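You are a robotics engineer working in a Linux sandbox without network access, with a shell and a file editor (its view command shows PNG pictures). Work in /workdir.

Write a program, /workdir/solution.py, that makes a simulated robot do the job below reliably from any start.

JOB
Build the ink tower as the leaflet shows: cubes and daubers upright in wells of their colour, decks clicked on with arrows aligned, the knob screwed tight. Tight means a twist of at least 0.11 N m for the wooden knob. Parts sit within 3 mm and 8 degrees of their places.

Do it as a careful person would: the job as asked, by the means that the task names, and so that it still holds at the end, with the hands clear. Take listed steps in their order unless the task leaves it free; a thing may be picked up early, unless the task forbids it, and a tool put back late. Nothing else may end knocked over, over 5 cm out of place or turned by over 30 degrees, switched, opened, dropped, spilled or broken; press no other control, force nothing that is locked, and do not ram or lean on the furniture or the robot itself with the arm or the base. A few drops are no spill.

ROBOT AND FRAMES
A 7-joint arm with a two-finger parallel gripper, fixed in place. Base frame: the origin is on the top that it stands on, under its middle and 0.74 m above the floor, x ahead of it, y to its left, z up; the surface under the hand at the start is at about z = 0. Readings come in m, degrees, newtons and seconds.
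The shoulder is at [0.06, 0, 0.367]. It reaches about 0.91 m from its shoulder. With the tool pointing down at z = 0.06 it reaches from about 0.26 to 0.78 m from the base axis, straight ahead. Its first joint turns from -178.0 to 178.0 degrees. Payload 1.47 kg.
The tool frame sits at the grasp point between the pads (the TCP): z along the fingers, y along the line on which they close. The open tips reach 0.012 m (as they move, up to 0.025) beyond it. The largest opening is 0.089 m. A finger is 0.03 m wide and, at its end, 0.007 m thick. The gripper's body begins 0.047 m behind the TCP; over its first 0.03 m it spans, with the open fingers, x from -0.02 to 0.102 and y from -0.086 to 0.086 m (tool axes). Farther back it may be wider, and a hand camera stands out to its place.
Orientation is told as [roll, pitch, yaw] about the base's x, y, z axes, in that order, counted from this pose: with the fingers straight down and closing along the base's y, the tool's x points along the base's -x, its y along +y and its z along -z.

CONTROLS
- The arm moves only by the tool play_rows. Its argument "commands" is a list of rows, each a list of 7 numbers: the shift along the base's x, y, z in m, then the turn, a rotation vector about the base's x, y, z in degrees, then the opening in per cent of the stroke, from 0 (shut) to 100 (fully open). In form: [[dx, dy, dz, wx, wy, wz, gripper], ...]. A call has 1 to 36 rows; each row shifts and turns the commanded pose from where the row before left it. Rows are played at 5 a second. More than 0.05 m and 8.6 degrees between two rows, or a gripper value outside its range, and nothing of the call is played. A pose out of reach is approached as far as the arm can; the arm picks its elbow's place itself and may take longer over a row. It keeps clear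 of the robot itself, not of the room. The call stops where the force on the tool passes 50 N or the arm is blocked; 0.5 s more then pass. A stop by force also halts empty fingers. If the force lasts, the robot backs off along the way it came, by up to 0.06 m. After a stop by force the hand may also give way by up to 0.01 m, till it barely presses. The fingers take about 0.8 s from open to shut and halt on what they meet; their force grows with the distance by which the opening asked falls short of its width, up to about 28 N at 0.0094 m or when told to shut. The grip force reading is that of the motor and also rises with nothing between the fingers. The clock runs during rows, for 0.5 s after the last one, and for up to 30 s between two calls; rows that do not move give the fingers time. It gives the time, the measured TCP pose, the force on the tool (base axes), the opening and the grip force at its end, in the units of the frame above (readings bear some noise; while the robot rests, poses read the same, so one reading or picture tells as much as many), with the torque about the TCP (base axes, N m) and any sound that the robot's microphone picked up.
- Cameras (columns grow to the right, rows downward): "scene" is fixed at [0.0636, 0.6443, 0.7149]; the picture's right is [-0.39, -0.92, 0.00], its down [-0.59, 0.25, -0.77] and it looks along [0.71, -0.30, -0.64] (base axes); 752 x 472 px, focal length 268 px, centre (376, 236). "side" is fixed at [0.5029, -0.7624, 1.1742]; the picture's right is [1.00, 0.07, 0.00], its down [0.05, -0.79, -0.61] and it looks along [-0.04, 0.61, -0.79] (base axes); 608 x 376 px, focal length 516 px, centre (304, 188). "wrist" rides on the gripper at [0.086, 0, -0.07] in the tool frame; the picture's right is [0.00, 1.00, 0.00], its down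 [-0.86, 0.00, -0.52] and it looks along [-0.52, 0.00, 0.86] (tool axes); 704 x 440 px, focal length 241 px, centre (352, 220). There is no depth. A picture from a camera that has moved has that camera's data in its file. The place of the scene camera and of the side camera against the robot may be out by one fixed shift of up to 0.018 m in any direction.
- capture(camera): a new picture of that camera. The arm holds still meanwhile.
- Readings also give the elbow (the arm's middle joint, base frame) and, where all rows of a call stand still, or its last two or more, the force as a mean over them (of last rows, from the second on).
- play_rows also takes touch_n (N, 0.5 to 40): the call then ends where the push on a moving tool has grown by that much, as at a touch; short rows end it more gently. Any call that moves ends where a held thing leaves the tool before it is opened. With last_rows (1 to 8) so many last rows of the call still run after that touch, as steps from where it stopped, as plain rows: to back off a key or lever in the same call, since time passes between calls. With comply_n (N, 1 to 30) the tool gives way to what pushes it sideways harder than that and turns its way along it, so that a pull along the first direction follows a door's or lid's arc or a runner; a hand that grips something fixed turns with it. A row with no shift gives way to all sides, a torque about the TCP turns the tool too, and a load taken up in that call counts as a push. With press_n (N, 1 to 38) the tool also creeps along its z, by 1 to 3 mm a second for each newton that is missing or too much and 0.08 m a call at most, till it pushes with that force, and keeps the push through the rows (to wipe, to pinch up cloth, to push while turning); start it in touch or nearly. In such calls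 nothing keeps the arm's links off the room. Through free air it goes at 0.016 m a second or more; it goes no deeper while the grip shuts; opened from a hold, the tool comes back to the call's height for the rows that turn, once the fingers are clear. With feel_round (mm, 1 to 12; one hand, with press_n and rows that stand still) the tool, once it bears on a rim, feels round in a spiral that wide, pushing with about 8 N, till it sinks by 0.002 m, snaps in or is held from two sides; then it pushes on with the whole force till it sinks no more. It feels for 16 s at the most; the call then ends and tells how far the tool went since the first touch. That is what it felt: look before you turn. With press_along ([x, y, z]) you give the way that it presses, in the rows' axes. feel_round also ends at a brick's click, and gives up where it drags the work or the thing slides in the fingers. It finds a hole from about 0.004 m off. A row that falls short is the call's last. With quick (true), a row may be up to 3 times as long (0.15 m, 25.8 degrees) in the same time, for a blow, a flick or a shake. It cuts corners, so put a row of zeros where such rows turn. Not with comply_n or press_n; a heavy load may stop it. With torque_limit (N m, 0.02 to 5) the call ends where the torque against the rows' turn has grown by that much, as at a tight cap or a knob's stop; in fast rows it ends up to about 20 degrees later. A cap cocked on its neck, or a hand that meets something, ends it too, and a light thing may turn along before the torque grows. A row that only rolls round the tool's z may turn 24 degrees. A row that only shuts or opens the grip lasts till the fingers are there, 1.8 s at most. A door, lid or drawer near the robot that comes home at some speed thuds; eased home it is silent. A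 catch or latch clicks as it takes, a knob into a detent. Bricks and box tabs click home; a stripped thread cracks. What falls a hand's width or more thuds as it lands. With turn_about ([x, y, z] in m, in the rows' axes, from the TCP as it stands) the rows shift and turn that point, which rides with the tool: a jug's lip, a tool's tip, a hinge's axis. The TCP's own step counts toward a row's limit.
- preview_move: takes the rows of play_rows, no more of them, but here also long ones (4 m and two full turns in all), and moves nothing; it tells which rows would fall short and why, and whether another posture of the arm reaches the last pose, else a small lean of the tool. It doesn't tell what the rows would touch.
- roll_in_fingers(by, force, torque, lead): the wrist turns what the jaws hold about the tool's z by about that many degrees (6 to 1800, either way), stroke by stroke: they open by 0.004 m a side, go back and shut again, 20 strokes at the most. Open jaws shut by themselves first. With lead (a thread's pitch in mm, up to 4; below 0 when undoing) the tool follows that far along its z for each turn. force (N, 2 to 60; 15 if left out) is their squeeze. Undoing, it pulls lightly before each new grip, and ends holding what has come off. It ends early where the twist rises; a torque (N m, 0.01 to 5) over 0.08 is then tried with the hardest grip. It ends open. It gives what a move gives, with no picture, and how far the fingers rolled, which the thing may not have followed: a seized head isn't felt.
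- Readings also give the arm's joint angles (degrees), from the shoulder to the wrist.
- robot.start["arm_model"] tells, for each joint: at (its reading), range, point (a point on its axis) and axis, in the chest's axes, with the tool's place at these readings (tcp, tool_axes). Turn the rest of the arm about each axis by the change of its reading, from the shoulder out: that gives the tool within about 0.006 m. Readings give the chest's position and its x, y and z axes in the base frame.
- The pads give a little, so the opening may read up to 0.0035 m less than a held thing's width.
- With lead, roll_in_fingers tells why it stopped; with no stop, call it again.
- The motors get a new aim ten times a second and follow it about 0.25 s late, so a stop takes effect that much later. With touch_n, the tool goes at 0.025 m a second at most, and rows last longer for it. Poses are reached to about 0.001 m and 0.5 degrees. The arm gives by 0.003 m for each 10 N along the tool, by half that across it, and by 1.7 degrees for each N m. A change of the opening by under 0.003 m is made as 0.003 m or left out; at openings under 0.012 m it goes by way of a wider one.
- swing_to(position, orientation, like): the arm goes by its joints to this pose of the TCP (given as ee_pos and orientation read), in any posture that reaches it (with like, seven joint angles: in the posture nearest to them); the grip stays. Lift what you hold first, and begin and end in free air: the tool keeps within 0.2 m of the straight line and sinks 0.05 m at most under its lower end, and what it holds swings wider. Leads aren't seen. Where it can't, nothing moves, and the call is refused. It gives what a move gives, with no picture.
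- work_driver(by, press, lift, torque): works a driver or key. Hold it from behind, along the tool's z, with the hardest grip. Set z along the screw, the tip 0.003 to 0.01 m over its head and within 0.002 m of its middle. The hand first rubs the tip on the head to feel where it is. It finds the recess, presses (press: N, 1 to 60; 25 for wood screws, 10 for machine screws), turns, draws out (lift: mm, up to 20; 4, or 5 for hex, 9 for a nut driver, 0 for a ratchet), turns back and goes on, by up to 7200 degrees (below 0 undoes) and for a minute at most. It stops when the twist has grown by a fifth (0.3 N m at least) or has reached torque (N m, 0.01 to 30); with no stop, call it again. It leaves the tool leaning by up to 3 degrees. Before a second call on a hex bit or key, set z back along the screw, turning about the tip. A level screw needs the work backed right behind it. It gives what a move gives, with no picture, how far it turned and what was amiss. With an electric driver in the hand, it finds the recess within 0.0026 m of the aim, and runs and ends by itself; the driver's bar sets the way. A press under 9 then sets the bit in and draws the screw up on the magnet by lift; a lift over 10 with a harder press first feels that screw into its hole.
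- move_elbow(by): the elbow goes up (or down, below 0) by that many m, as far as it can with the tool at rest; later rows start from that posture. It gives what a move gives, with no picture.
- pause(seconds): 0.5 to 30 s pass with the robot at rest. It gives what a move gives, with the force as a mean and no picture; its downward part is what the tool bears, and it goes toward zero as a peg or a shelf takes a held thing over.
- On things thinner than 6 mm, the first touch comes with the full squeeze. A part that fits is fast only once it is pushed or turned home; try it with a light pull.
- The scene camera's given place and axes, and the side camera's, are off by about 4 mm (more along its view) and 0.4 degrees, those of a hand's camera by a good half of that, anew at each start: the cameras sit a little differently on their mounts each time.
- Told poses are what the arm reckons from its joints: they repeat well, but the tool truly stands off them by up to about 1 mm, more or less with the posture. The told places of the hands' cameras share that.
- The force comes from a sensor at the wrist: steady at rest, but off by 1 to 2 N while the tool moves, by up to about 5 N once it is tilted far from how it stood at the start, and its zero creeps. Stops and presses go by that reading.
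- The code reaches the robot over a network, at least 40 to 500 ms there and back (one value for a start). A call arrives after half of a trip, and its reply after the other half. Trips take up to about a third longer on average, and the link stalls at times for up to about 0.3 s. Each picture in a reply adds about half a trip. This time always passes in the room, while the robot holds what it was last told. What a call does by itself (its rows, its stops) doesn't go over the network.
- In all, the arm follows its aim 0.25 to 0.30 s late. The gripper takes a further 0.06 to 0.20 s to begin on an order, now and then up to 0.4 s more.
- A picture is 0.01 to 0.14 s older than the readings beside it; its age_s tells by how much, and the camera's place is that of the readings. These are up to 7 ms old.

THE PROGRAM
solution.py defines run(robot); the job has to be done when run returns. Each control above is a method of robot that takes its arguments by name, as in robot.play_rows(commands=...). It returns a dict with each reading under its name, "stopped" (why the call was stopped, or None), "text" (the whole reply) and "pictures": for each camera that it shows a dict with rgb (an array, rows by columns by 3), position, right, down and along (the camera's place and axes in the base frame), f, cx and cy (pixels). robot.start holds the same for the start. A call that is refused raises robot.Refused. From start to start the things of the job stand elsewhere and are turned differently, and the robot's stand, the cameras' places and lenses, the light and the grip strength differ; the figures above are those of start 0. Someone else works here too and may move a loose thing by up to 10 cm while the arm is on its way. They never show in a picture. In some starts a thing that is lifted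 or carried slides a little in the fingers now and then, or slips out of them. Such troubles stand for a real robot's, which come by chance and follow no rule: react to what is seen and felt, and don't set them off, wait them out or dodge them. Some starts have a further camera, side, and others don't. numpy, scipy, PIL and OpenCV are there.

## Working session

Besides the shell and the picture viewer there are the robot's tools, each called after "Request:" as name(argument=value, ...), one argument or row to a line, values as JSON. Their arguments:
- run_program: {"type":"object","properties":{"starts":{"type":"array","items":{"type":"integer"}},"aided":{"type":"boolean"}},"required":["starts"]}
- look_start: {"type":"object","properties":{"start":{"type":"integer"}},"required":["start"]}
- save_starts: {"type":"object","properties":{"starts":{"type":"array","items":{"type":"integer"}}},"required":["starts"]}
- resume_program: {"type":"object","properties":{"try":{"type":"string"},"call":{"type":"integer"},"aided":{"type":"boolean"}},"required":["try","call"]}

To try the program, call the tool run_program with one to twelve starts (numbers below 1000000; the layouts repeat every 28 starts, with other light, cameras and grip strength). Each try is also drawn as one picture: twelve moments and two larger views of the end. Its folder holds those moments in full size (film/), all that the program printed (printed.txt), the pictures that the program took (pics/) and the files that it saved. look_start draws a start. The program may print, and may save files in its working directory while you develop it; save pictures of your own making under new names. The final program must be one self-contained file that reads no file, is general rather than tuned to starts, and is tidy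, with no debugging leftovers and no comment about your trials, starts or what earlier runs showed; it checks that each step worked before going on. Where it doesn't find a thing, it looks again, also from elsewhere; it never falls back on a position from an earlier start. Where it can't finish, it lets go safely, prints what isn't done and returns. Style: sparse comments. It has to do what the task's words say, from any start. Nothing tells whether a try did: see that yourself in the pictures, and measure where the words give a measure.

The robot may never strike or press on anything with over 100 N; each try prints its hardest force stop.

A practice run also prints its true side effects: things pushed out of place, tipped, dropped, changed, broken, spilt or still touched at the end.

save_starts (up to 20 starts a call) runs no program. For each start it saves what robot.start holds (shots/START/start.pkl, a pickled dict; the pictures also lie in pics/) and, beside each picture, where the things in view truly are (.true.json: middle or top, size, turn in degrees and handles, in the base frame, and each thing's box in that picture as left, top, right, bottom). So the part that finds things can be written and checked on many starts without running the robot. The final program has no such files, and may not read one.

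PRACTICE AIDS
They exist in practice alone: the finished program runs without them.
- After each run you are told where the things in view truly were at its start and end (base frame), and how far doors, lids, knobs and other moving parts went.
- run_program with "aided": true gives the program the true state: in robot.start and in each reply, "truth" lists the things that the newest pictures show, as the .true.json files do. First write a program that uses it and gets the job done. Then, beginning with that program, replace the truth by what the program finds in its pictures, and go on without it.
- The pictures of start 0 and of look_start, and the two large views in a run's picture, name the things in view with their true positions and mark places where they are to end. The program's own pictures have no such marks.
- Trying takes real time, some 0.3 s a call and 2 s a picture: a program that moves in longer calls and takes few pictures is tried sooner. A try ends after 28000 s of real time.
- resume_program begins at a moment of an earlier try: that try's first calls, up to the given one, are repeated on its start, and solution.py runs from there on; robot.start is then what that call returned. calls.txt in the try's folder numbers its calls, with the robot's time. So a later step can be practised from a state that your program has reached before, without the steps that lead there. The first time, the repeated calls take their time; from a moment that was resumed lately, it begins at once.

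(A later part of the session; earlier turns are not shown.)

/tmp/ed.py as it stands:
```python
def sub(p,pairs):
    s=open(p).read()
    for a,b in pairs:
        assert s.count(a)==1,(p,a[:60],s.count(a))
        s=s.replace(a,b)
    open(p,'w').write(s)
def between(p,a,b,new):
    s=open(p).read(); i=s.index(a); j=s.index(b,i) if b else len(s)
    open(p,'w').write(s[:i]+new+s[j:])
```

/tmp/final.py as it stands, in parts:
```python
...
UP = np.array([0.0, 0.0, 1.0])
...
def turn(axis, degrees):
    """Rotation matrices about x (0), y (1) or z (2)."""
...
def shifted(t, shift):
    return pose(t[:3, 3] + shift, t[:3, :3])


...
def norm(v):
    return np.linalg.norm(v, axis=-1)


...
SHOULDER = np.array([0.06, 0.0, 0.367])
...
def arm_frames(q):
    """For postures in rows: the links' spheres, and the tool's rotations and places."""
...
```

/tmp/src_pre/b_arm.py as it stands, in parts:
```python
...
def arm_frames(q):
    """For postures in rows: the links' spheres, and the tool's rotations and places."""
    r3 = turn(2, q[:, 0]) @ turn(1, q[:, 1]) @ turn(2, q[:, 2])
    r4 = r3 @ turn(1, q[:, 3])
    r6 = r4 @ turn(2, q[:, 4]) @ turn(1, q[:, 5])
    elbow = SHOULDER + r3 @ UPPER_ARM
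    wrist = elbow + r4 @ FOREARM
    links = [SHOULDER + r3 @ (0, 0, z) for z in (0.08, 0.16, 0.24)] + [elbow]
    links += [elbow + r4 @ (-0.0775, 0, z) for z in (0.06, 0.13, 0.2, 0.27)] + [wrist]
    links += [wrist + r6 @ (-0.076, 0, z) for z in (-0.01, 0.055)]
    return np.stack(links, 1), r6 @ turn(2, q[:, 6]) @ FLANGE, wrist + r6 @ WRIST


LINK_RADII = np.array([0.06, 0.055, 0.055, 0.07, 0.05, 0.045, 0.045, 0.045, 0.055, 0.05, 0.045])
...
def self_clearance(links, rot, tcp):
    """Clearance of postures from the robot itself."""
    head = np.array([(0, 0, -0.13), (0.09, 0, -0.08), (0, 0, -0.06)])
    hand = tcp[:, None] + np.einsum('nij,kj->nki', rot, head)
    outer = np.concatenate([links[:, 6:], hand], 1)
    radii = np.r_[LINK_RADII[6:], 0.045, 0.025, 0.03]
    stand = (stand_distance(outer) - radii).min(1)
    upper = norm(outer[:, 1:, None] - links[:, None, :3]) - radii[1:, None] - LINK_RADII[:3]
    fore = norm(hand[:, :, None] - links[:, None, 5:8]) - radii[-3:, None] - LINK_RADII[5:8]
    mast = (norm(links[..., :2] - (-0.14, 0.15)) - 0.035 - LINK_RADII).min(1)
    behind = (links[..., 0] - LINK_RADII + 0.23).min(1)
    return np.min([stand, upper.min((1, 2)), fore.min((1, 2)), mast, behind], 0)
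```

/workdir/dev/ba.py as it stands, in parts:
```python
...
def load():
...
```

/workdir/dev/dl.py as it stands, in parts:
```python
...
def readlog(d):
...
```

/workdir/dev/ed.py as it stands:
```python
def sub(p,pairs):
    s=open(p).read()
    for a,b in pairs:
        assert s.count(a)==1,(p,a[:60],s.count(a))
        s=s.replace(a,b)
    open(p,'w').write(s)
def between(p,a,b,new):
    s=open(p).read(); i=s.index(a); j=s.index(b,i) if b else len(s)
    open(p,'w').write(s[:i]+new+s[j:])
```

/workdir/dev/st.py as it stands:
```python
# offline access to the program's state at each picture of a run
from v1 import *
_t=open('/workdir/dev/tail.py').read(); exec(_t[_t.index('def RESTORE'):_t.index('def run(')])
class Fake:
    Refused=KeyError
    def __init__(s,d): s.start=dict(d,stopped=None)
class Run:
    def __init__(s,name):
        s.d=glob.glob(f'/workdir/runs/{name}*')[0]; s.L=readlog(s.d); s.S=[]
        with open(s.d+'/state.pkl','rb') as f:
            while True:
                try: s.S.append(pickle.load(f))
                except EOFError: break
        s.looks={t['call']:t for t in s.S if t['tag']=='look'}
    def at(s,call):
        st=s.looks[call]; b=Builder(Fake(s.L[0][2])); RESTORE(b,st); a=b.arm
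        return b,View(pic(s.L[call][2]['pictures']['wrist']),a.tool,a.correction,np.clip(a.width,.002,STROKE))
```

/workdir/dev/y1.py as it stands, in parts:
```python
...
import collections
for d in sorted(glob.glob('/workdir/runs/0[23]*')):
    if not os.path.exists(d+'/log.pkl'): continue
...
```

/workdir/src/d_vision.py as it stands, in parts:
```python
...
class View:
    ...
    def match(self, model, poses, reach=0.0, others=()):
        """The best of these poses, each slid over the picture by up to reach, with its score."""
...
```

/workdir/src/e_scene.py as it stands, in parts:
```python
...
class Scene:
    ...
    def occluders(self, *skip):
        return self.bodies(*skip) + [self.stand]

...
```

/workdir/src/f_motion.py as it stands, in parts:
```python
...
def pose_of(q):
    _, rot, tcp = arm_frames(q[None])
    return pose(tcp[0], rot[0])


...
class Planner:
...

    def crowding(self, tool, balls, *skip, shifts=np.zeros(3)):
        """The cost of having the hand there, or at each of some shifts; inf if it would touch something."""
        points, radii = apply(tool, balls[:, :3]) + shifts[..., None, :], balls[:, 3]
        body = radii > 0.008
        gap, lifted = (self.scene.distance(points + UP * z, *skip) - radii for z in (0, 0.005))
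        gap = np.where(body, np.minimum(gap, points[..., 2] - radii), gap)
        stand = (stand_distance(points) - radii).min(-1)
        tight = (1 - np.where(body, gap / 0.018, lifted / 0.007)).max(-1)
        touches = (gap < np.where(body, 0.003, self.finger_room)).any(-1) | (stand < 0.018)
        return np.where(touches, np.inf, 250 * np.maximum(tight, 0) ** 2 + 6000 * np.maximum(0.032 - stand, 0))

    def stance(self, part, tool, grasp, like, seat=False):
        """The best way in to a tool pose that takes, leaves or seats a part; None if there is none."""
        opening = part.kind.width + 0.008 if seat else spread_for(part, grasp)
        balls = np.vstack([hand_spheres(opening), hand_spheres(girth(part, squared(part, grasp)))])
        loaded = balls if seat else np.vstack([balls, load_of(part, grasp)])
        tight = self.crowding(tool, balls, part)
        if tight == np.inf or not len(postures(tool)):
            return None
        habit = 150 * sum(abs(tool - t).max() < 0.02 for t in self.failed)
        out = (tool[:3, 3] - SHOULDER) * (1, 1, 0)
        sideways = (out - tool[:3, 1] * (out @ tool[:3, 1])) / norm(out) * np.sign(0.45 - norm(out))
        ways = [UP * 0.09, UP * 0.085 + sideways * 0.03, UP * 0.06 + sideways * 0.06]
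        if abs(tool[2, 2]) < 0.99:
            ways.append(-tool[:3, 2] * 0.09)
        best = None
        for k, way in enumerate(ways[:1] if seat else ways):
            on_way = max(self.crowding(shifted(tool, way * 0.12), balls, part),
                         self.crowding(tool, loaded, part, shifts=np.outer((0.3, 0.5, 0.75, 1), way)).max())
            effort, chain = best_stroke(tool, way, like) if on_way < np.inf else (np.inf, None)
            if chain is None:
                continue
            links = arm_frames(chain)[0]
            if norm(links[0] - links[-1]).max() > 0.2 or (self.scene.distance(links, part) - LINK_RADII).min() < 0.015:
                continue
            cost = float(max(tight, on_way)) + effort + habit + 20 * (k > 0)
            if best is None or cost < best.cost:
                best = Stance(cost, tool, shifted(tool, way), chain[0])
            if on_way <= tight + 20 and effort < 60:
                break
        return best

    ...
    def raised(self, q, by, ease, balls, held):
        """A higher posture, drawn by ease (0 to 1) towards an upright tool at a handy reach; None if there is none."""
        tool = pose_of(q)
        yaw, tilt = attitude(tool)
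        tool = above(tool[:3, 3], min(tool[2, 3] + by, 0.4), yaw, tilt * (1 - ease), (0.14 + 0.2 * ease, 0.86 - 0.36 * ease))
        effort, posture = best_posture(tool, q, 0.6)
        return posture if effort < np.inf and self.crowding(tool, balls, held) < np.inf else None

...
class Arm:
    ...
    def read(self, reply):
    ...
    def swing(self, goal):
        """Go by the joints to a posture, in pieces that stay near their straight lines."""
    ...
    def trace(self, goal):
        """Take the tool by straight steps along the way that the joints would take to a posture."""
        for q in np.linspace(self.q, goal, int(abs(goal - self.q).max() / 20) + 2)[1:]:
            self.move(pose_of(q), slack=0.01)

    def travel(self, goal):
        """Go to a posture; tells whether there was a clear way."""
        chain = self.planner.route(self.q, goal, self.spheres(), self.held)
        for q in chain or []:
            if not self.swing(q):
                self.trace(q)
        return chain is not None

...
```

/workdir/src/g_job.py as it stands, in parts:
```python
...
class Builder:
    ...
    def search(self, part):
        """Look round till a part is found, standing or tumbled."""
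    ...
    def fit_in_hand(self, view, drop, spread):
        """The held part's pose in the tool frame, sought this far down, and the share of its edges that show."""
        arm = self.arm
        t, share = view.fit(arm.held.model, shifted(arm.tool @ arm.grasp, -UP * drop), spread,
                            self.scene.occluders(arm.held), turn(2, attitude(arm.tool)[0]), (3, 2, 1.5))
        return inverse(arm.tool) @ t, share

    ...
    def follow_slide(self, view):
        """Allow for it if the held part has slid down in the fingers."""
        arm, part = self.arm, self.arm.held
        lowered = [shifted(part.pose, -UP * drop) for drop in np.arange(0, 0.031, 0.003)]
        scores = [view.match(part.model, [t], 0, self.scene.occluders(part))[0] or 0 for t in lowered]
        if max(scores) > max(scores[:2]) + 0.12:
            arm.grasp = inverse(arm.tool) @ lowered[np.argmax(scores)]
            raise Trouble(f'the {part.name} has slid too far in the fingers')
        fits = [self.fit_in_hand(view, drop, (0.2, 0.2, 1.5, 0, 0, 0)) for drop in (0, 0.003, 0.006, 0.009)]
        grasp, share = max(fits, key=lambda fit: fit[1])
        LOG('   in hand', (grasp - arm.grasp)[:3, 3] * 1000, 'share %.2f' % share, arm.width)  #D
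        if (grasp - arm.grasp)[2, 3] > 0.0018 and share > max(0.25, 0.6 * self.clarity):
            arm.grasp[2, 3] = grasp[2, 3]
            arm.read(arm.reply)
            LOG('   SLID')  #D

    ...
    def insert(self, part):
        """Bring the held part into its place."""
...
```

View /workdir/m.png

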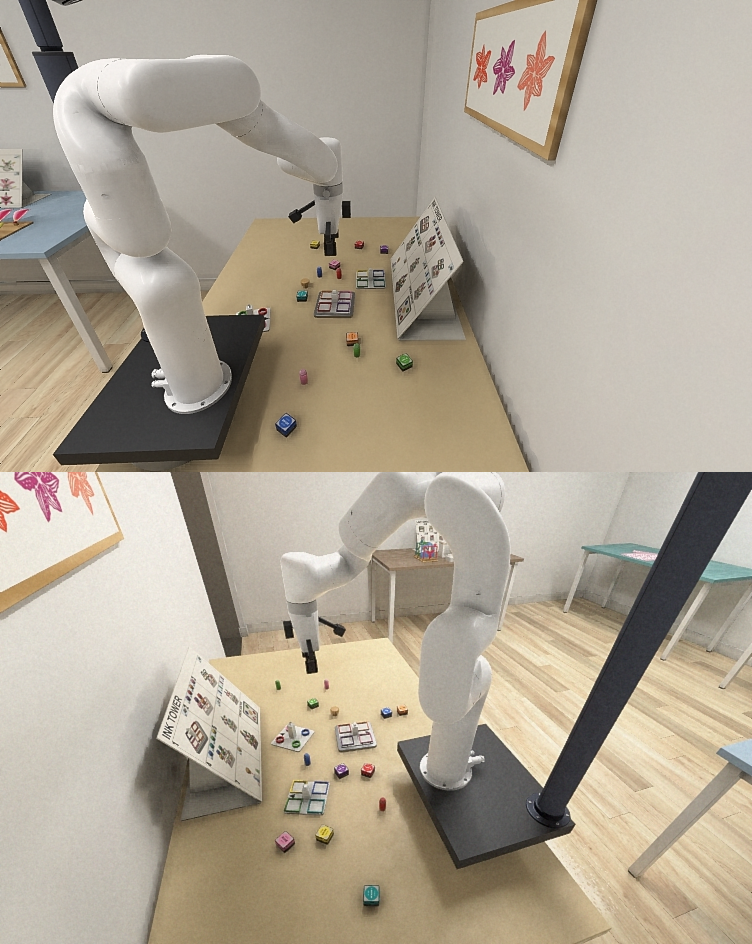

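```bash
cd /workdir/dev && export OMP_NUM_THREADS=1 OPENBLAS_NUM_THREADS=1 && cat > y5.py <<'E'
import os,re
from st import *
for d in sorted(glob.glob('/workdir/runs/0[23]*')):
    if d[-12:].strip('/')<'029' or not os.path.exists(d+'/my.txt'): continue
    T=open(d+'/my.txt').read().split('\n')
    if not any('SLID' in l for l in T): continue
    R=Run(os.path.basename(d))
    # pair 'in hand' lines with looks that hold a part
    held=[c for c in sorted(R.looks) if R.looks[c]['held']]
    print(os.path.basename(d))
    for c in held:
        nxt=[s for s in R.S if s['call']>c]
        if not nxt: continue
        st=R.looks[c]; prev=[s for s in R.S if s['call']<c and s['tag']=='look'][-1]
        if prev['held']!=st['held']: continue
        b,v=R.at(c)
        fits=[b.fit_in_hand(v,drop,(0.2,0.2,1.5,0,0,0)) for drop in (0,.003,.006,.009)]
        g,s=max(fits,key=lambda f:f[1]); dz=(g-b.arm.grasp)[2,3]
        if dz>0.0018 and s>0.2:
            p=b.arm.held; lowered=[shifted(b.arm.tool@b.arm.grasp,-UP*x) for x in (0,dz)]
            sc=[v.match(p.model,[t],0,b.scene.occluders(p))[0] or 0 for t in lowered]
            print('  ',c,st['held'],'clar %.2f'%b.clarity,' '.join('%.1f:%.2f'%((g-b.arm.grasp)[2,3]*1000,s) for g,s in fits),'match %.2f %.2f'%tuple(sc),'z %.0f'%(b.arm.tool[2,3]*1000))
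    for i,l in enumerate(T):
        if 'SLID' in l:
            print('      >',T[i-1].strip()[:50],'|',[re.sub(' tool.*','',x.strip()) for x in T[i:i+22] if re.search('touched|pushed|TROUBLE',x)][:3])
E
timeout 560 python y5.py
```

```text
029_start207
   64 orange cube clar 0.83 0.8:0.07 4.5:0.94 4.6:0.94 7.9:0.21 match 0.53 0.69 z 139
   85 red cube clar 0.90 2.6:0.93 2.7:0.95 5.4:0.13 8.8:0.07 match 0.86 0.91 z 138
   167 yellow cube clar 0.66 2.7:0.70 2.8:0.70 2.9:0.68 9.0:0.00 match 0.67 0.77 z 105
      > in hand [0.01 0.02 4.55] share 0.94 0.032 | ['touched [ 0.35 -0.13 -0.98]']
      > in hand [-0.01  0.03  2.71] share 0.95 0.032 | ['touched [-0.38  0.24 -0.64]']
      > in hand [0.03 0.02 2.7 ] share 0.70 0.032 | ['touched [ 0.22 -0.21 -0.35]']
029_start212
   69 red cube clar 0.66 1.2:0.09 3.8:0.97 3.9:0.97 6.9:0.22 match 0.83 0.91 z 138
      > in hand [-0.06 -0.02  3.77] share 0.97 0.0319 | ['touched [ 0.25 -0.43 -0.13]']
029_start71
   365 blue dauber clar 0.06 -0.1:0.11 3.6:0.61 6.0:0.39 6.5:0.42 match 0.85 0.89 z 226
      > in hand [ 0.02 -0.06  3.61] share 0.61 0.018 | ['touched [0.07 0.51 4.42]', 'pushed [-0.43 -0.19  4.42]', 'pushed2 [-0.23  0.21  4.32]']
030_start287
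   110 purple cube clar 0.99 0.3:0.10 3.4:1.00 3.5:1.00 10.2:0.09 match 0.87 0.92 z 138
      > in hand [ 0.11 -0.04  3.4 ] share 1.00 0.0319 | ['touched [-0.12 -0.44 -0.06]']
031_start291
   67 orange cube clar 0.85 0.0:0.02 4.6:0.72 4.7:0.72 7.6:0.04 match 0.62 0.73 z 62
      > in hand [-0.03 -0.03  4.61] share 0.72 0.0319 | ['touched [-0.55  0.45  0.53]']
031_start292
   86 red cube clar 0.77 0.7:0.12 3.6:1.00 3.7:1.00 6.6:0.25 match 0.84 0.92 z 138
      > in hand [-0.01 -0.06  3.6 ] share 1.00 0.032 | ['touched [0.11 0.03 0.01]']
031_start294
   37 pink cube clar 0.75 2.2:0.96 2.3:0.96 4.9:0.23 9.6:0.19 match 0.86 0.87 z 138
      > in hand [0.05 0.05 2.24] share 0.96 0.032 | ['touched [0.27 0.2  0.43]']
031_start297
   176 red cube clar 0.86 2.1:0.95 2.2:0.95 4.5:0.18 8.4:0.03 match 0.85 0.90 z 138
      > in hand [-0.16 -0.    2.13] share 0.95 0.032 | ['touched [-0.37 -0.14  6.13]', 'pushed [-0.97 -0.24  2.03]', 'pushed2 [-0.87 -0.44  2.03]']
031_start300
   165 purple cube clar 0.96 2.8:0.93 2.9:0.97 5.9:0.23 9.6:0.09 match 0.81 0.90 z 138
   263 teal cube clar 0.78 2.7:0.98 2.8:0.98 5.6:0.23 7.5:0.08 match 0.88 0.94 z 179
      > in hand [-0.11 -0.05  2.93] share 0.97 0.0318 | ['touched [-0.01  0.24  0.24]']
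      > in hand [-0.01 -0.03  2.71] share 0.98 0.0318 | ['touched [-0.04 -0.73 -0.1 ]']
031_start301
   70 orange cube clar 0.96 0.3:0.09 3.3:0.94 3.4:0.94 10.8:0.09 match 0.78 0.79 z 138
      > in hand [0.05 0.   3.33] share 0.94 0.032 | ['touched [-0.14 -0.7   4.02]', 'pushed [-0.44 -0.5   0.32]']
032_start304
   227 yellow cube clar 0.78 0.5:0.08 4.0:0.92 4.1:0.92 6.9:0.22 match 0.72 0.86 z 180
      > in hand [ 0.1  -0.03  3.99] share 0.92 0.0319 | ['touched [ 0.22 -0.59  3.2 ]', 'pushed [ 0.22 -0.39 -0.5 ]']
032_start305
   187 green cube clar 0.78 0.3:0.09 3.5:0.92 3.6:0.92 6.5:0.28 match 0.88 0.93 z 179
      > in hand [ 0.13 -0.05  3.54] share 0.92 0.0319 | ['touched [ 0.31 -0.42  4.01]', 'pushed [ 0.11 -0.42  0.11]']
032_start306
   173 purple cube clar 0.95 2.1:0.99 2.2:0.99 4.7:0.29 11.1:0.21 match 0.86 0.87 z 138
      > in hand [ 0.04 -0.01  2.11] share 0.99 0.0321 | ['touched [-0.21 -0.27  0.02]']
032_start307
   50 orange cube clar 0.99 2.5:0.95 2.6:0.95 5.0:0.21 8.6:0.08 match 0.81 0.80 z 139
   228 blue cube clar 0.99 0.5:0.05 3.9:0.87 4.0:0.87 6.7:0.23 match 0.85 0.92 z 105
      > in hand [-0.02  0.02  2.51] share 0.95 0.032 | ['touched [-0.08 -0.65  0.63]']
      > in hand [-0.06 -0.01  3.94] share 0.87 0.032 | ['touched [-0.33 -0.73  4.26]', 'pushed [-0.43  0.17  0.56]']
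032_start320
   52 orange cube clar 0.74 0.3:0.09 3.6:1.00 3.7:1.00 6.6:0.25 match 0.77 0.85 z 138
      > in hand [ 0.1  -0.05  3.65] share 1.00 0.0319 | ['touched [ 0.27  0.1  -0.34]']
032_start346
   359 dauber deck clar 0.77 2.3:0.13 7.7:0.70 7.9:0.71 8.0:0.72 match 0.76 0.84 z 236
      > in hand [ 0.01 -0.01  7.96] share 0.72 0.0178 | ['touched [0.05 0.25 4.74]', 'pushed [-0.25  0.45  0.84]']
036_start348
   114 purple cube clar 0.60 0.7:0.12 3.3:0.90 3.4:0.90 6.9:0.24 match 0.85 0.90 z 139
   415 knob clar 0.22 2.0:0.56 2.2:0.56 2.3:0.59 8.5:0.05 match 0.62 0.64 z 204
      > in hand [-0.09 -0.01  3.33] share 0.90 0.032 | ['touched [-0.52  0.67 -0.01]']
      > in hand [-0.11 -0.03  2.31] share 0.59 0.0293 | ['touched [-0.28 -0.44  9.79]']
036_start351
   177 cube deck clar 0.67 4.4:0.65 4.5:0.65 4.5:0.64 5.0:0.36 match 0.85 0.89 z 186
      > in hand [-0.19 -0.08  4.42] share 0.65 0.018 | ['touched [ 0.65 -0.01  0.66]']
036_start352
   287 pink dauber clar 0.46 -0.0:0.20 3.0:0.21 6.4:0.18 9.8:0.29 match 0.75 0.75 z 153
   318 pink dauber clar 0.46 -0.0:0.26 3.0:0.29 6.1:0.23 9.5:0.23 match 0.80 0.77 z 163
   355 pink dauber clar 0.46 -0.4:0.19 3.0:0.20 6.4:0.10 9.4:0.18 match 0.81 0.78 z 166
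      > in hand [0.05 0.07 9.84] share 0.29 0.018 | []
      > in hand [-0.    0.11  2.98] share 0.29 0.018 | []
036_start358
   101 purple cube clar 0.89 -0.0:0.11 4.3:0.87 4.4:0.85 7.2:0.26 match 0.80 0.92 z 138
      > in hand [-0.02 -0.02  4.27] share 0.87 0.032 | ['touched [0.08 0.15 0.39]']
036_start359
   144 yellow cube clar 0.97 0.1:0.03 3.6:0.64 3.7:0.64 9.4:0.02 match 0.76 0.80 z 104
      > in hand [-0.06 -0.08  3.65] share 0.64 0.0321 | ['touched [ 0.02 -0.01 -0.29]']
036_start368
   275 teal cube clar 0.89 -0.2:0.15 3.7:1.00 3.7:1.00 6.5:0.33 match 0.85 0.93 z 179
      > in hand [0.04 0.02 3.66] share 1.00 0.032 | ['touched [-0.06 -0.53  3.03]', 'pushed [-0.16 -0.73  0.13]']
```

```bash
cd /workdir/dev && export OMP_NUM_THREADS=1 OPENBLAS_NUM_THREADS=1 && cat > y6.py <<'E'
import os
from st import *
from scipy.optimize import differential_evolution
ok=[];ref=[];play=[]
for d in sorted(glob.glob('/workdir/runs/0[123]*')):
    if not os.path.exists(d+'/log.pkl'): continue
    L=readlog(d); q=None
    for k,e in enumerate(L):
        if isinstance(e[2],dict) and 'joint angles' in e[2]:
            q=e[2]['joint angles']; (ok if e[0]=='swing_to' else play).append(q+[e[2]['finger_force']])
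        elif isinstance(e[2],str) and e[0]=='swing_to' and 'like' in e[1] and q is not None:
            if abs(np.array(q)-e[1]['like']).max()<40 and q[1]<-28 and q[0]<-35: ref.append(list(e[1]['like'])+[d.endswith('352') and k>358])
ok,ref,play=map(np.array,(ok,ref,play))
near=lambda a:a[arm_frames(a[:,:7])[0][:,3,1]>0.10]
a=near(ok); a=a[a[:,1]<0]
for r in np.unique(np.round(np.c_[a[:,:4],a[:,7]>10]),axis=0): print(r.astype(int).tolist(),end=' ')
print(); print('REF')
for r in np.unique(np.round(ref[ref[:,7]==0,:4]),axis=0): print(r.astype(int).tolist(),end=' ')
E
timeout 560 python y6.py
```

```text
[-91, -37, 16, 143, 0] [-89, -34, 1, 164, 0] [-86, -32, -1, 155, 1] [-85, -30, 18, 138, 0] [-80, -37, 0, 159, 0] [-80, -31, 0, 163, 1] [-79, -37, 0, 159, 0] [-79, -36, -1, 159, 0] [-79, -36, 0, 159, 0] [-79, -33, -1, 142, 0] [-77, -35, -2, 160, 0] [-77, -34, -2, 142, 0] [-77, -32, -2, 164, 1] [-77, -31, -2, 163, 1] [-77, -31, -2, 164, 1] [-76, -36, -2, 160, 0] [-76, -32, -2, 164, 1] [-76, -30, 1, 177, 0] [-75, -35, -3, 160, 0] [-75, -33, 0, 141, 0] [-75, -32, -1, 164, 1] [-75, -31, 1, 177, 0] [-74, -35, -1, 171, 0] [-74, -33, -2, 164, 1] [-74, -33, -2, 165, 1] [-73, -36, -3, 172, 0] [-72, -36, -4, 162, 0] [-72, -36, -3, 161, 0] [-72, -33, -2, 141, 0] [-72, -33, -2, 142, 0] [-71, -35, 0, 142, 0] [-71, -35, 0, 143, 0] [-71, -32, -2, 141, 0] [-70, -35, -2, 143, 0] [-70, -33, -4, 141, 0] [-69, -35, -2, 142, 0] [-69, -35, -2, 143, 0] [-69, -35, -2, 157, 0] [-69, -34, -2, 156, 0] [-69, -32, -4, 141, 0] [-68, -38, 0, 168, 1] [-68, -35, -3, 156, 1] [-68, -34, -4, 156, 1] [-67, -37, 1, 168, 1] [-66, -38, -2, 168, 1] [-65, -38, -3, 168, 1] [-65, -37, -1, 168, 1] [-65, -37, -1, 169, 1] [-64, -37, -2, 168, 1] [-63, -41, 6, 168, 1] [-63, -37, 6, 164, 1] [-62, -42, 4, 169, 1] [-62, -41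, 3, 153, 0] [-62, -41, 4, 168, 1] [-62, -41, 4, 169, 1] [-62, -41, 5, 168, 1] [-62, -41, 5, 169, 1] [-61, -37, 4, 164, 1] [-61, -37, 4, 165, 1] [-61, -36, 3, 164, 1] [-60, -42, 2, 169, 1] [-59, -39, 12, 160, 0] [-59, -33, 1, 174, 1] [-59, -33, 2, 174, 1] [-58, -40, 11, 160, 0] [-58, -39, 11, 160, 0] [-58, -36, 2, 157, 1] [-58, -36, 2, 158, 1] [-58, -35, 0, 143, 0] [-56, -37, 0, 158, 0] [-56, -37, 1, 158, 0] [-56, -36, 0, 158, 0] [-56, -36, 1, 158, 1] [-56, -35, 0, 143, 0] [-56, -35, 1, 143, 0] [-55, -35, 0, 143, 0] [-51, -36, 9, 143, 0] 
REF
[-79, -36, -1, 159] [-78, -36, -2, 158] [-78, -36, -2, 159] [-78, -36, -1, 159] [-76, -36, -3, 159] [-76, -36, -2, 159] [-75, -37, -3, 159] [-75, -36, -3, 159] [-74, -38, 0, 174] [-74, -37, -1, 173] [-74, -37, 0, 173] [-74, -36, -1, 172] [-73, -39, -1, 175] [-73, -39, 0, 175] [-73, -38, -3, 159] [-73, -38, -1, 174] [-73, -38, -1, 175] [-73, -37, -3, 160] [-73, -37, -3, 161] [-73, -37, -2, 172] [-73, -37, -2, 173] [-73, -36, -3, 161] [-72, -38, -4, 160] [-72, -37, -4, 161] [-72, -36, -4, 161] [-72, -36, -4, 162] [-72, -36, -3, 161] [-69, -40, 0, 168] [-69, -39, 0, 168] [-68, -40, 0, 168] [-68, -39, -1, 168] [-68, -39, 0, 168] [-68, -38, 0, 168] [-68, -38, 1, 168] [-67, -39, -1, 168] [-67, -39, 0, 168] [-67, -38, -1, 168] [-66, -39, -2, 168] [-66, -39, -1, 168] [-66, -38, -2, 168] [-65, -38, -2, 168] [-64, -42, 6, 169] [-63, -42, 5, 169] [-63, -42, 6, 169] [-63, -41, 5, 169] [-63, -41, 6, 169] [-62, -42, 5, 169] [-62, -41, 5, 169] 
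```

```bash
cd /workdir/dev && export OMP_NUM_THREADS=1 OPENBLAS_NUM_THREADS=1 && cat > y7.py <<'E'
from st import *
D=np.load('/tmp/post.npz'); ok,ref=D['ok'],D['ref']
ref=ref[(ref[:,1]<-28)&(ref[:,0]<-35)]
fo,fr=arm_frames(ok),arm_frames(ref)
for k in (3,4):
  for c in ((0,.23,.7),(0,.25,.7),(-.02,.22,.72),(0,.2,.75),(0,.16,.78),(-.03,.16,.76)):
    do,dr=norm(fo[0][:,k]-c),norm(fr[0][:,k]-c)
    print(k,c,'ref',np.percentile(dr,[0,10,50,90,100]).round(3)*1000,'ok',np.sort(do)[[0,10,30,100,200,400]].round(3)*1000, 'block',norm(arm_frames(np.array([[-59.3,-42.3,1.6,168.6,1.3,53.8,-6],[-66,-47,8,163,6,64,-11]]))[0][:,k]-c)*1000)
c=(0,.23,.7); do=norm(fo[0][:,3]-c)
for i in np.argsort(do)[:60:4]: print(ok[i].round(),(fo[0][i,3]*1000).round(),'%.3f'%do[i])
E
timeout 560 python y7.py
```

```text
3 (0, 0.23, 0.7) ref [115. 117. 120. 125. 127.] ok [112. 113. 117. 121. 125. 135.] block [124.91 114.64]
3 (0, 0.25, 0.7) ref [127. 130. 136. 142. 144.] ok [124. 126. 128. 133. 139. 150.] block [140.45 126.84]
3 (-0.02, 0.22, 0.72) ref [127. 127. 128. 134. 136.] ok [126. 128. 130. 134. 138. 147.] block [130.75 127.8 ]
3 (0, 0.2, 0.75) ref [139. 139. 142. 148. 151.] ok [139. 140. 141. 143. 146. 149.] block [146.68 149.13]
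3 (0, 0.16, 0.78) ref [151. 153. 161. 172. 178.] ok [149. 149. 150. 151. 152. 155.] block [163.79 175.37]
3 (-0.03, 0.16, 0.76) ref [138. 139. 143. 152. 159.] ok [136. 137. 137. 139. 142. 146.] block [143.22 157.12]
4 (0, 0.23, 0.7) ref [150. 161. 183. 201. 211.] ok [ 67.  81.  87.  96. 104. 129.] block [183.65 153.44]
4 (0, 0.25, 0.7) ref [168. 180. 202. 220. 230.] ok [ 78.  90.  95. 103. 110. 137.] block [202.59 171.68]
4 (-0.02, 0.22, 0.72) ref [156. 166. 187. 202. 213.] ok [ 89.  92. 108. 116. 126. 150.] block [185.9  159.44]
4 (0, 0.2, 0.75) ref [152. 161. 180. 191. 204.] ok [ 83.  99. 119. 131. 138. 156.] block [179.34 154.58]
4 (0, 0.16, 0.78) ref [153. 158. 173. 180. 192.] ok [ 93. 120. 133. 150. 158. 170.] block [171.7  154.55]
4 (-0.03, 0.16, 0.76) ref [148. 152. 169. 176. 189.] ok [102. 126. 131. 148. 154. 167.] block [165.09 149.51]
[101.  25.   1. 148.  -3.   7. 105.] [ 27. 169. 610.] 0.112
[104.  23.  11. 152. -37.   7.  61.] [ 12. 156. 616.] 0.113
[104.  23.  11. 151. -38.   7.  62.] [ 10. 155. 616.] 0.113
[100.  22.   2. 148.  -4.   9. 105.] [ 31. 158. 618.] 0.114
[100.  22.  16. 151. -34.  10.  58.] [ 20. 151. 621.] 0.114
[ 96.  27.  -0. 140.   3.  26.   3.] [ 40. 178. 605.] 0.116
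[109.  30.   2. 135. -47.  34. -24.] [ -4. 180. 595.] 0.116
[108.  30.   4. 135. -48.  35. -23.] [ -4. 181. 594.] 0.116
[ 95.  23.   1. 152.  -2.   4. -52.] [ 45. 163. 616.] 0.117
[ 93.  26.   3. 142.  -1.  23.   6.] [ 48. 176. 607.] 0.118
[ 94.  22.   1. 126.  -1.  32. 116.] [ 47. 157. 619.] 0.118
[ 94.  22.   1. 126.  -0.  32. 115.] [ 47. 157. 620.] 0.119
[ 92.  24.   3. 126.  -3.  29. -63.] [ 51. 169. 612.] 0.119
[ 92.  24.   3. 126.  -3.  29. -63.] [ 52. 169. 612.] 0.119
[ 94.  21.   3. 154.  11.  20.   8.] [ 47. 152. 623.] 0.119
```

```bash
cd /workdir/dev && export OMP_NUM_THREADS=1 OPENBLAS_NUM_THREADS=1 && cat >> y6.py <<'E'
print()
A=ok[:,:7]; B=ref[ref[:,7]==0,:7]
def r3(q): return turn(2,q[:,0])@turn(1,q[:,1])@turn(2,q[:,2])
keep=arm_frames(A)[0][:,3]; A=A[(keep[:,1]>0.08)&(keep[:,0]<0.08)]
RA,RB=r3(A),r3(B); print(len(A),len(B))
def dist(R,x): return norm((SHOULDER+R@x[:3]-x[3:6])*(1,1,x[6]))
def loss(x):
    a,b=dist(RA,x),dist(RB,x); th=np.percentile(b,95)
    return (np.maximum(th-a,0).sum()+np.maximum(b-th,0).sum())*1000
for seed in (0,1,2):
    r=differential_evolution(loss,[(-.06,.11),(-.12,.12),(.1,.36),(-.2,.05),(.1,.3),(.5,.9),(0,1)],seed=seed,maxiter=200,tol=1e-4)
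    x=r.x; print(np.round(x*1000),round(r.fun,1),np.percentile(dist(RB,x),[0,50,95])*1000,np.sort(dist(RA,x))[[0,5,20]]*1000,'play',np.sort(dist(r3(play),x))[[0,5,20,50]]*1000,'block',dist(r3(np.array([[-59.3,-42.3,1.6],[-66,-47,8]])),x)*1000)
E
timeout 560 python y6.py | tail -4
```

```text
351 234
[  12.  -21.  101.  -88.  201.  680. 1000.] 0.2 [296.89 297.28 297.42] [297.39 297.46 297.54] play [297.36 297.54 297.87 298.22] block [297.87 296.58]
[ 14. -20. 102. -93. 204. 805. 861.] 0.2 [360.59 360.87 360.99] [360.95 361.02 361.08] play [360.96 361.17 361.38 361.71] block [361.38 360.5 ]
[ 20. -28. 100. -88. 138. 844. 712.] 0.2 [311.69 311.96 312.05] [312.03 312.08 312.14] play [312.12 312.28 312.28 312.81] block [312.28 311.48]
```

```bash
cd /workdir/dev && export OMP_NUM_THREADS=1 OPENBLAS_NUM_THREADS=1 && sed -i '/^for seed in/,$d' y6.py && cat >> y6.py <<'E'
for x in ([.035,-.06,.29,-.09,.2,.68,1],[.0525,-.06,.293,-.09,.2,.68,1],[.0525,-.06,.293,-.09,.2,.63,1],[.0525,-.06,.293,-.14,.2,.63,0],[.0525,-.06,.293,-.14,.15,.63,0],[.0525,-.05,.293,-.1,.2,.65,1]):
    x=np.array(x); print(x,'ref',np.percentile(dist(RB,x),[0,50,95,100])*1000,'ok',np.sort(dist(RA,x))[[0,5,20,50,100]]*1000,'play',np.sort(dist(r3(play),x))[[0,5,20,50]]*1000,'block',dist(r3(np.array([[-59.3,-42.3,1.6],[-66,-47,8]])),x)*1000)
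E
timeout 560 python y6.py | tail -6; cd ..; grep -n "arm_frames\|LINK_RADII" src/*.py | cut -c1-150
```

```text
[ 0.04 -0.06  0.29 -0.09  0.2   0.68  1.  ] ref [106.6  109.55 110.58 111.17] ok [110.55 110.98 111.58 115.44 128.4 ] play [110.53 111.91 113.86 117.16] block [113.86 103.6 ]
[ 0.05 -0.06  0.29 -0.09  0.2   0.68  1.  ] ref [108.58 111.07 114.07 114.95] ok [111.72 112.76 114.38 121.37 136.3 ] play [113.73 113.75 113.75 119.7 ] block [113.75  98.8 ]
[ 0.05 -0.06  0.29 -0.09  0.2   0.63  1.  ] ref [ 92.92  97.07 103.81 105.26] ok [ 96.81  97.95 100.1  113.18 131.97] play [ 97.23  97.23  97.23 104.65] block [97.23 73.2 ]
[ 0.05 -0.06  0.29 -0.14  0.2   0.63  0.  ] ref [120.24 125.6  138.74 140.75] ok [119.85 119.85 125.45 142.14 159.19] play [116.27 117.49 117.49 130.38] block [117.49 103.4 ]
[ 0.05 -0.06  0.29 -0.14  0.15  0.63  0.  ] ref [ 88.88  96.99 115.94 118.82] ok [ 85.92  85.92  93.86 110.13 126.14] play [75.02 81.17 82.63 90.58] block [82.63 83.  ]
[ 0.05 -0.05  0.29 -0.1   0.2   0.65  1.  ] ref [100.33 105.6  116.18 117.45] ok [102.7  102.78 105.62 119.91 138.05] play [101.73 101.73 101.73 115.18] block [101.73  86.88]
src/b_arm.py:42:def arm_frames(q):
src/b_arm.py:55:LINK_RADII = np.array([0.06, 0.055, 0.055, 0.07, 0.05, 0.045, 0.045, 0.045, 0.055, 0.05, 0.045])
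src/b_arm.py:101:    radii = np.r_[LINK_RADII[6:], 0.045, 0.025, 0.03]
src/b_arm.py:103:    upper = norm(outer[:, 1:, None] - links[:, None, :3]) - radii[1:, None] - LINK_RADII[:3]
src/b_arm.py:104:    fore = norm(hand[:, :, None] - links[:, None, 5:8]) - radii[-3:, None] - LINK_RADII[5:8]
src/b_arm.py:105:    mast = (norm(links[..., :2] - (-0.14, 0.15)) - 0.035 - LINK_RADII).min(1)
src/b_arm.py:106:    behind = (links[..., 0] - LINK_RADII + 0.23).min(1)
src/f_motion.py:24:        clearance = self_clearance(*arm_frames(q))
src/f_motion.py:48:    _, rot, tcp = arm_frames(q[None])
src/f_motion.py:178:            links = arm_frames(chain)[0]
src/f_motion.py:179:            if norm(links[0] - links[-1]).max() > 0.2 or (self.scene.distance(links, part) - LINK_RADII).min() < 0.015:
src/f_motion.py:269:        frames = arm_frames(np.linspace(a, b, int(abs(b - a).max() / 3) + 4))
src/f_motion.py:272:                            (self.scene.distance(frames[0], held) - LINK_RADII).min(1))
src/f_motion.py:384:            tcp = arm_frames(path)[2]
```

```bash
cd /workdir && python - <<'E'
import sys; sys.path.insert(0,'/workdir/dev')
from ed import *
sub('src/b_arm.py',[
("for z in (0.08, 0.16, 0.24)] + [elbow]","for z in (0.08, 0.16, 0.24)] + [elbow, SHOULDER + r3 @ (0.035, -0.06, 0.29)]"),
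("[0.06, 0.055, 0.055, 0.07, 0.05,","[0.06, 0.055, 0.055, 0.07, 0.03, 0.05,"),
("[links[:, 6:], hand]","[links[:, 7:], hand]"),("LINK_RADII[6:], 0.045","LINK_RADII[7:], 0.045"),
("links[:, None, 5:8]) - radii[-3:, None] - LINK_RADII[5:8]","links[:, None, 6:9]) - radii[-3:, None] - LINK_RADII[6:9]"),
("    behind = (","    mast_top = norm(links[:, 4] - (-0.09, 0.2, 0.68)) - 0.075 - LINK_RADII[4]\n    behind = ("),
("mast, behind], 0)","mast, mast_top, behind], 0)"),
])
sub('src/g_job.py',[("share > max(0.25, 0.6 * self.clarity)","share > max(0.45, 0.6 * self.clarity)")])
sub('src/f_motion.py',[
("        habit = 150 * sum(abs(tool - t).max() < 0.02 for t in self.failed)\n",""),
("effort + habit + 20 * (k > 0)","effort + 150 * self.failures(tool) + 20 * (k > 0)"),
("    def crowding(self,","    def failures(self, tool):\n        return sum(abs(tool - t).max() < 0.02 for t in self.failed)\n\n    def crowding(self,"),
("return posture if effort < np.inf and self.crowding(tool, balls, held) < np.inf else None","return posture if effort + self.crowding(tool, balls, held) < np.inf and not self.failures(tool) else None"),
("""            if not self.swing(q):
                self.trace(q)
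""","""            self.planner.failed.append(pose_of(q))
            if not self.swing(q):
                self.trace(q)
            self.planner.failed.pop()
"""),
])
E
grep -n "" runs/036_start355/my.txt | awk '/survey/||/== red cube/{f=1} /calibrated/{print;f=0} f' | grep -v REFUSED | cut -c1-170 | head -130
```

```text
7:survey [ 0.45 -0.26] -1.9999999999999918 []
8:      swing [ 158.54 -291.26  200.  ] [-119.    0.] [ -71.  -19.    0.  160.    0.   40. -132.] dq 0 42.0  
9:      swing [ 159.61 -289.19  110.  ] [-207.   -0.] [-79.   0.   8. 162.  -0.  18. -44.] dq 0 45.3  
10:      swing [ 155.44 -288.55  170.  ] [65.  0.] [-72. -14.   0. 162.   0.  33.  44.] dq 1 48.6  
11:      swing [ 154.8  -284.39  110.  ] [-23.  -0.] [-71.  -1.  -0. 164.  -0.  17. 132.] dq 2 51.9  
12:calibrated [-1.53  0.07 -3.46] [ 157.19 -286.6 ] [0.67 0.82 0.88 0.91]
95:== red cube call 82 time 170.2
96:   pick red cube cost 129 [-70.  -0.] [ 0.  0. 90.] 
97:      swing [532.81   8.08 293.05] [-70.  -0.] [   1.    3.   -0.  120.    0.   58. -109.] dq 8 174.2  
98:      swing [532.81   8.08 173.05] [-70.  -0.] [   1.   14.    0.  127.   -0.   39. -109.] dq 1 176.3  
99:      swing [532.81   8.08 123.05] [-70.  -0.] [   1.   21.    0.  128.   -0.   31. -109.] dq 1 177.4  
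100:      play [533.1   8.  123.1] [ 0.29 -0.08  0.05] 0.0707 [0.0, 0.3, -0.2]   
101:   seen [-4.98 -3.61  0.  ]
102:   pick red cube cost 46 [-69. -15.] [ 0.  0. 90.] aside
103:      swing [525.86   9.69 121.29] [-69. -15.] [  4.  19.   0. 132. -32.  28. -78.] dq 0 182.5  
104:   seen [-0.13  0.06  0.  ]
105:      play [526.    9.4 103.9] [ 0.28 -0.35  0.61] 0.0461 [0.9, 0.3, 0.6]   
106:      play [526.1   9.7  30.9] [ 0.38 -0.05 -0.39] 0.0461 [1.4, 0.3, 0.4] {'touch_n': 7}  
107:      play [526.    9.6  31.1] [ 0.28 -0.15 -0.19] 0.0 [1.1, 0.6, 0.6]   
108:!! TROUBLE the fingers did not get a proper hold of the red cube call 93
109:      play [523.2  18.6 100.4] [0.69 0.32 0.32] 0.0 [1.1, 0.6, 0.9] {'touch_n': 8}  
110:      swing [527.7    4.53 220.  ] [-47.   0.] [   1.    8.    0.  126.   -0.   46. -132.] dq 2 195.4  
111:   search red cube ['red cube']
112:      glimpse red cube [610.31   1.33  24.32] 0.0034 0.91
113:      play [527.6   4.9 220.1] [-0.1   0.37  0.1 ] 0.0887 [-0.1, 0.1, -0.2]   
114:      swing [527.77   4.44 270.3 ] [-47.  -0.] [   0.    3.    0.  123.   -0.   54. -132.] dq 1 200.2  
115:      swing [527.7    4.53 280.  ] [-135.    0.] [  1.   3.   0. 122.  -0.  55. -44.] dq 0 202.8  
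116:   search red cube ['red cube']
117:      glimpse red cube [668.33   9.04  30.09] 0.0000 0.12
118:      swing [527.45   4.31 330.26] [-136.   -0.] [ -1.  -0.   2. 117.  -0.  64. -44.] dq 2 212.6  
119:      swing [ 189.78 -585.8   220.  ] [-126.   -0.] [ -78.   31.   -0.   93.    0.   56. -132.] dq 1 215.3  
120:   search red cube ['red cube']
121:      glimpse red cube [ 188.67 -312.67   25.85] 0.0000 0.00
122:      swing [ 189.78 -585.8   220.  ] [58.  0.] [-78.  31.  -0.  93.   0.  56.  44.] dq 3 222.1  
123:   search red cube ['red cube']
124:      glimpse red cube [-183.9  -250.24   26.34] 0.0000 0.00
125:      swing [ 189.78 -585.8   220.  ] [-30.  -0.] [-78.  31.   0.  93.  -0.  56. 132.] dq 3 227.2  
126:   search red cube ['red cube']
127:      glimpse red cube [ 137.67 -360.44   42.11] 0.0001 0.00
128:      swing [ 157.07 -286.52  220.  ] [-23.  -0.] [-71. -24.  -0. 159.  -0.  45. 132.] dq 0 231.9  
129:   search red cube ['red cube']
130:      glimpse red cube [145.32 -49.88  18.86] 0.0002 0.91
131:      swing [ 208.   -194.48   88.79] [18.  0.] [-53.  -3.   0. 174.   0.   9. 110.] dq 3 236.1  
132:      swing [ 207.87 -194.48  139.04] [18.  0.] [-54. -20.   1. 174.   1.  26. 109.] dq 2 237.9  
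133:      swing [ 239.9  -165.42   88.79] [-254.    0.] [-43.  -3.  -0. 174.  -0.   9.  32.] dq 3 240.4  
134:      swing [ 239.76 -164.69  139.11] [-254.   -0.] [-42. -20.  -1. 174.  -1.  26.  32.] dq 2 242.5  
135:      swing [292.39 -75.64  88.79] [-166.    0.] [-18.  -3.   0. 174.   0.   9. -32.] dq 3 244.7  
136:      swing [292.22 -75.5  138.46] [-166.   -0.] [-16. -20.  -2. 174.  -2.  26. -31.] dq 1 246.5  
137:      swing [302.07 -33.58  88.79] [-78.   0.] [  -8.   -3.   -0.  174.   -0.    9. -110.] dq 4 249.0  
138:      hunt red cube 4 flat 0.0000 90 free 0.0000 18 False [ 90.25 -37.04  16.  ] like 0.08
139:      swing [ 157.07 -286.52  220.  ] [-207.    0.] [-71. -24.  -0. 159.  -0.  45. -44.] dq 2 260.3  
140:   search red cube ['red cube']
141:      confirm green cube score 0.74 share 0.35 [-3.96  5.39]
142:      glimpse red cube [ 331.17 -274.91   27.42] 0.0005 0.00
143:      swing [ 157.07 -286.52  220.  ] [-119.   -0.] [ -71.  -24.    0.  159.    0.   45. -132.] dq 5 265.7  
144:   search red cube ['red cube']
145:      glimpse red cube [ 457.83 -362.5    33.94] 0.0000 0.00
146:      swing [ -17.27 -564.94  220.  ] [-146.    0.] [ -98.   25.   -0.  101.    0.   53. -132.] dq 1 271.1  
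147:   search red cube ['red cube']
148:      glimpse red cube [ 188.5  -312.52   25.85] 0.0000 0.00
149:      swing [ -17.27 -564.94  220.  ] [38. -0.] [-98.  25.  -0. 101.   0.  53.  44.] dq 4 278.5  
150:   search red cube ['red cube']
151:      glimpse red cube [-180.45  -32.13   34.31] 0.0000 -0.14
152:      swing [ -17.27 -564.94  220.  ] [-50.   0.] [-98.  25.   0. 101.  -0.  53. 132.] dq 4 283.1  
153:   search red cube ['red cube']
154:      glimpse red cube [  57.64 -304.17   52.45] 0.0001 0.00
155:      swing [353.92 -60.09 220.  ] [36. -0.] [-12. -24.  -0. 159.  -0.  45. 132.] dq 1 288.1  
156:   search red cube ['red cube']
157:      glimpse red cube [585.51 -15.69  35.1 ] 0.0016 0.92
158:      swing [557.87 -44.6  315.02] [46. -0.] [ -5.   6.   0. 111.  -0.  62. 129.] dq 3 292.7  
159:      swing [353.92 -60.09 220.  ] [-148.    0.] [-12. -24.  -0. 159.  -0.  45. -44.] dq 1 304.2  
160:   search red cube ['red cube']
161:      glimpse red cube [ 242.15 -317.18   23.95] 0.0000 0.70
162:      swing [ 254.6  -279.17   93.87] [-108.    0.] [ -55.    9.   -0.  155.    0.   16. -127.] dq 1 309.2  
163:      swing [ 280.58 -328.3    93.87] [-196.   -0.] [-56.  15.  -0. 144.   0.  20. -40.] dq 0 312.8  
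164:      swing [ 232.39 -355.97   93.87] [76. -0.] [-64.  15.   0. 144.  -0.  20.  40.] dq 2 316.6  
165:      swing [ 232.75 -356.27  143.91] [76. -0.] [-64.   7.  -0. 144.   0.  29.  40.] dq 3 318.8  
166:      swing [ 203.05 -308.78   93.87] [-12.   0.] [-65.   9.  -0. 155.   0.  16. 127.] dq 1 321.4  
167:   tower [ 0.36 -0.02 -0.01] z 0.36 yaw 0.01 share 0.74
168:      hunt red cube 4 flat -0.0203 90 free 0.0000 26 False [ 168.2  -286.68   16.  ] like 0.44
169:      swing [353.92 -60.09 220.  ] [-60.  -0.] [ -12.  -24.   -0.  159.   -0.   45. -132.] dq 0 336.3  
170:   search red cube ['red cube']
171:      glimpse red cube [640.57   0.49  16.69] 0.0010 0.61
172:      swing [349.67 138.78 220.  ] [-22.   0.] [  26.  -19.    0.  156.    0.   44. -132.] dq 1 339.9  
173:   search red cube ['red cube']
174:      glimpse red cube [583.71  15.37  35.31] 0.0014 0.91
175:      swing [556.09  44.3  105.23] [-46.   0.] [   5.   27.    0.  122.   -0.   31. -129.] dq 1 343.9  
176:      swing [349.67 138.78 220.  ] [-198.   -0.] [ 26. -19.   0. 156.   0.  44.  44.] dq 1 352.4  
177:   search red cube ['red cube']
178:      glimpse red cube [132.22 387.64  20.73] -0.0000 -0.32
179:      swing [349.67 138.78 220.  ] [74.  0.] [ 26. -19.  -0. 156.  -0.  44. 132.] dq 2 356.8  
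180:   search red cube ['red cube']
181:      glimpse red cube [ 189.04 -312.68   25.84] 0.0000 0.00
182:!! TROUBLE the red cube is nowhere to be seen call 155
183:      swing [527.7    4.53 280.  ] [49. -0.] [  1.   3.  -0. 122.   0.  55. 132.] dq 9 360.5  
184:   search red cube ['red cube']
185:      glimpse red cube [616.38  -1.33  11.99] 0.0021 0.97
186:      swing [527.7    4.53 250.  ] [-223.   -0.] [  1.   5.   0. 124.  -0.  51.  44.] dq 6 365.5  
187:   search red cube ['red cube']
188:      glimpse red cube [ 189.01 -320.25   36.36] 0.0000 0.00
189:      swing [527.88   4.31 349.72] [-224.   -0.] [  0.  -1.   0. 114.   0.  67.  44.] dq 6 372.5  
190:      swing [ 188.9  -585.99  220.  ] [-30.  -0.] [-78.  31.  -0.  93.   0.  56. 132.] dq 3 375.9  
191:   search red cube ['red cube']
192:      glimpse red cube [ 449.77 -470.71   30.4 ] 0.0000 -0.23
193:      swing [ 188.9  -585.99  220.  ] [-214.    0.] [-78.  31.   0.  93.  -0.  56. -44.] dq 0 382.8  
194:   search red cube ['red cube']
195:      glimpse red cube [ 278.46 -741.09   22.7 ] 0.0000 0.00
196:      swing [ 188.9  -585.99  220.  ] [-126.   -0.] [ -78.   31.   -0.   93.    0.   56. -132.] dq 1 387.1  
197:   search red cube ['red cube']
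198:      glimpse red cube [ -24.94 -640.08   29.55] 0.0002 -0.33
199:      swing [ 157.43 -286.54  220.  ] [-119.   -0.] [ -71.  -24.    0.  159.    0.   45. -132.] dq 1 390.9  
200:   search red cube ['red cube']
201:      glimpse red cube [-341.78 -322.89   26.16] 0.0000 -0.20
202:      swing [ 157.43 -286.54  220.  ] [65.  0.] [-71. -24.   0. 159.   0.  45.  44.] dq 1 396.9  
203:   search red cube ['red cube']
204:      glimpse red cube [125.45   4.64  30.17] 0.0000 0.87
205:      swing [ 268.83 -137.52  100.09] [52.  0.] [-33.  -6.   0. 173.   0.  13.  95.] dq 1 400.3  
206:      swing [304.26 -53.46 100.09] [-220.   -0.] [-12.  -6.  -0. 173.  -0.  13.  28.] dq 0 403.1  
207:      swing [294.27  87.41 100.09] [-132.    0.] [ 20.  -6.   0. 173.   0.  13. -28.] dq 5 405.6  
208:      swing [247.33 165.62 100.09] [-44.   0.] [ 41.  -6.  -0. 173.  -0.  13. -95.] dq 5 408.3  
209:      hunt red cube 4 flat -0.0190 90 free 0.0000 27 False [169.54 -52.28  16.  ] like 0.54
210:      swing [ 157.43 -286.54  220.  ] [-23.  -0.] [-71. -24.   0. 159.   0.  45. 132.] dq 1 418.3  
211:   search red cube ['red cube']
212:      glimpse red cube [152.56  26.1   19.84] 0.0001 0.97
213:      swing [302.82 -31.69  89.76] [64. -0.] [ -7.  -3.  -0. 174.  -0.   9. 109.] dq 3 422.1  
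214:      swing [302.51 -31.48 139.72] [64.  0.] [ -9. -20.   2. 174.   1.  26. 108.] dq 1 423.9  
215:      swing [304.5   13.72  89.76] [-208.    0.] [  3.  -3.   0. 174.   0.   9.  31.] dq 7 426.3  
216:      swing [303.9   13.71 139.28] [-208.   -0.] [  6. -20.  -3. 174.  -2.  26.  33.] dq 0 428.0  
217:      swing [275.64 116.04  89.76] [-120.    0.] [ 28.  -3.  -0. 174.  -0.   9. -31.] dq 1 430.2  
218:      swing [276.04 116.57 140.3 ] [-120.    0.] [ 28. -20.  -0. 174.   0.  26. -32.] dq 1 432.0  
```

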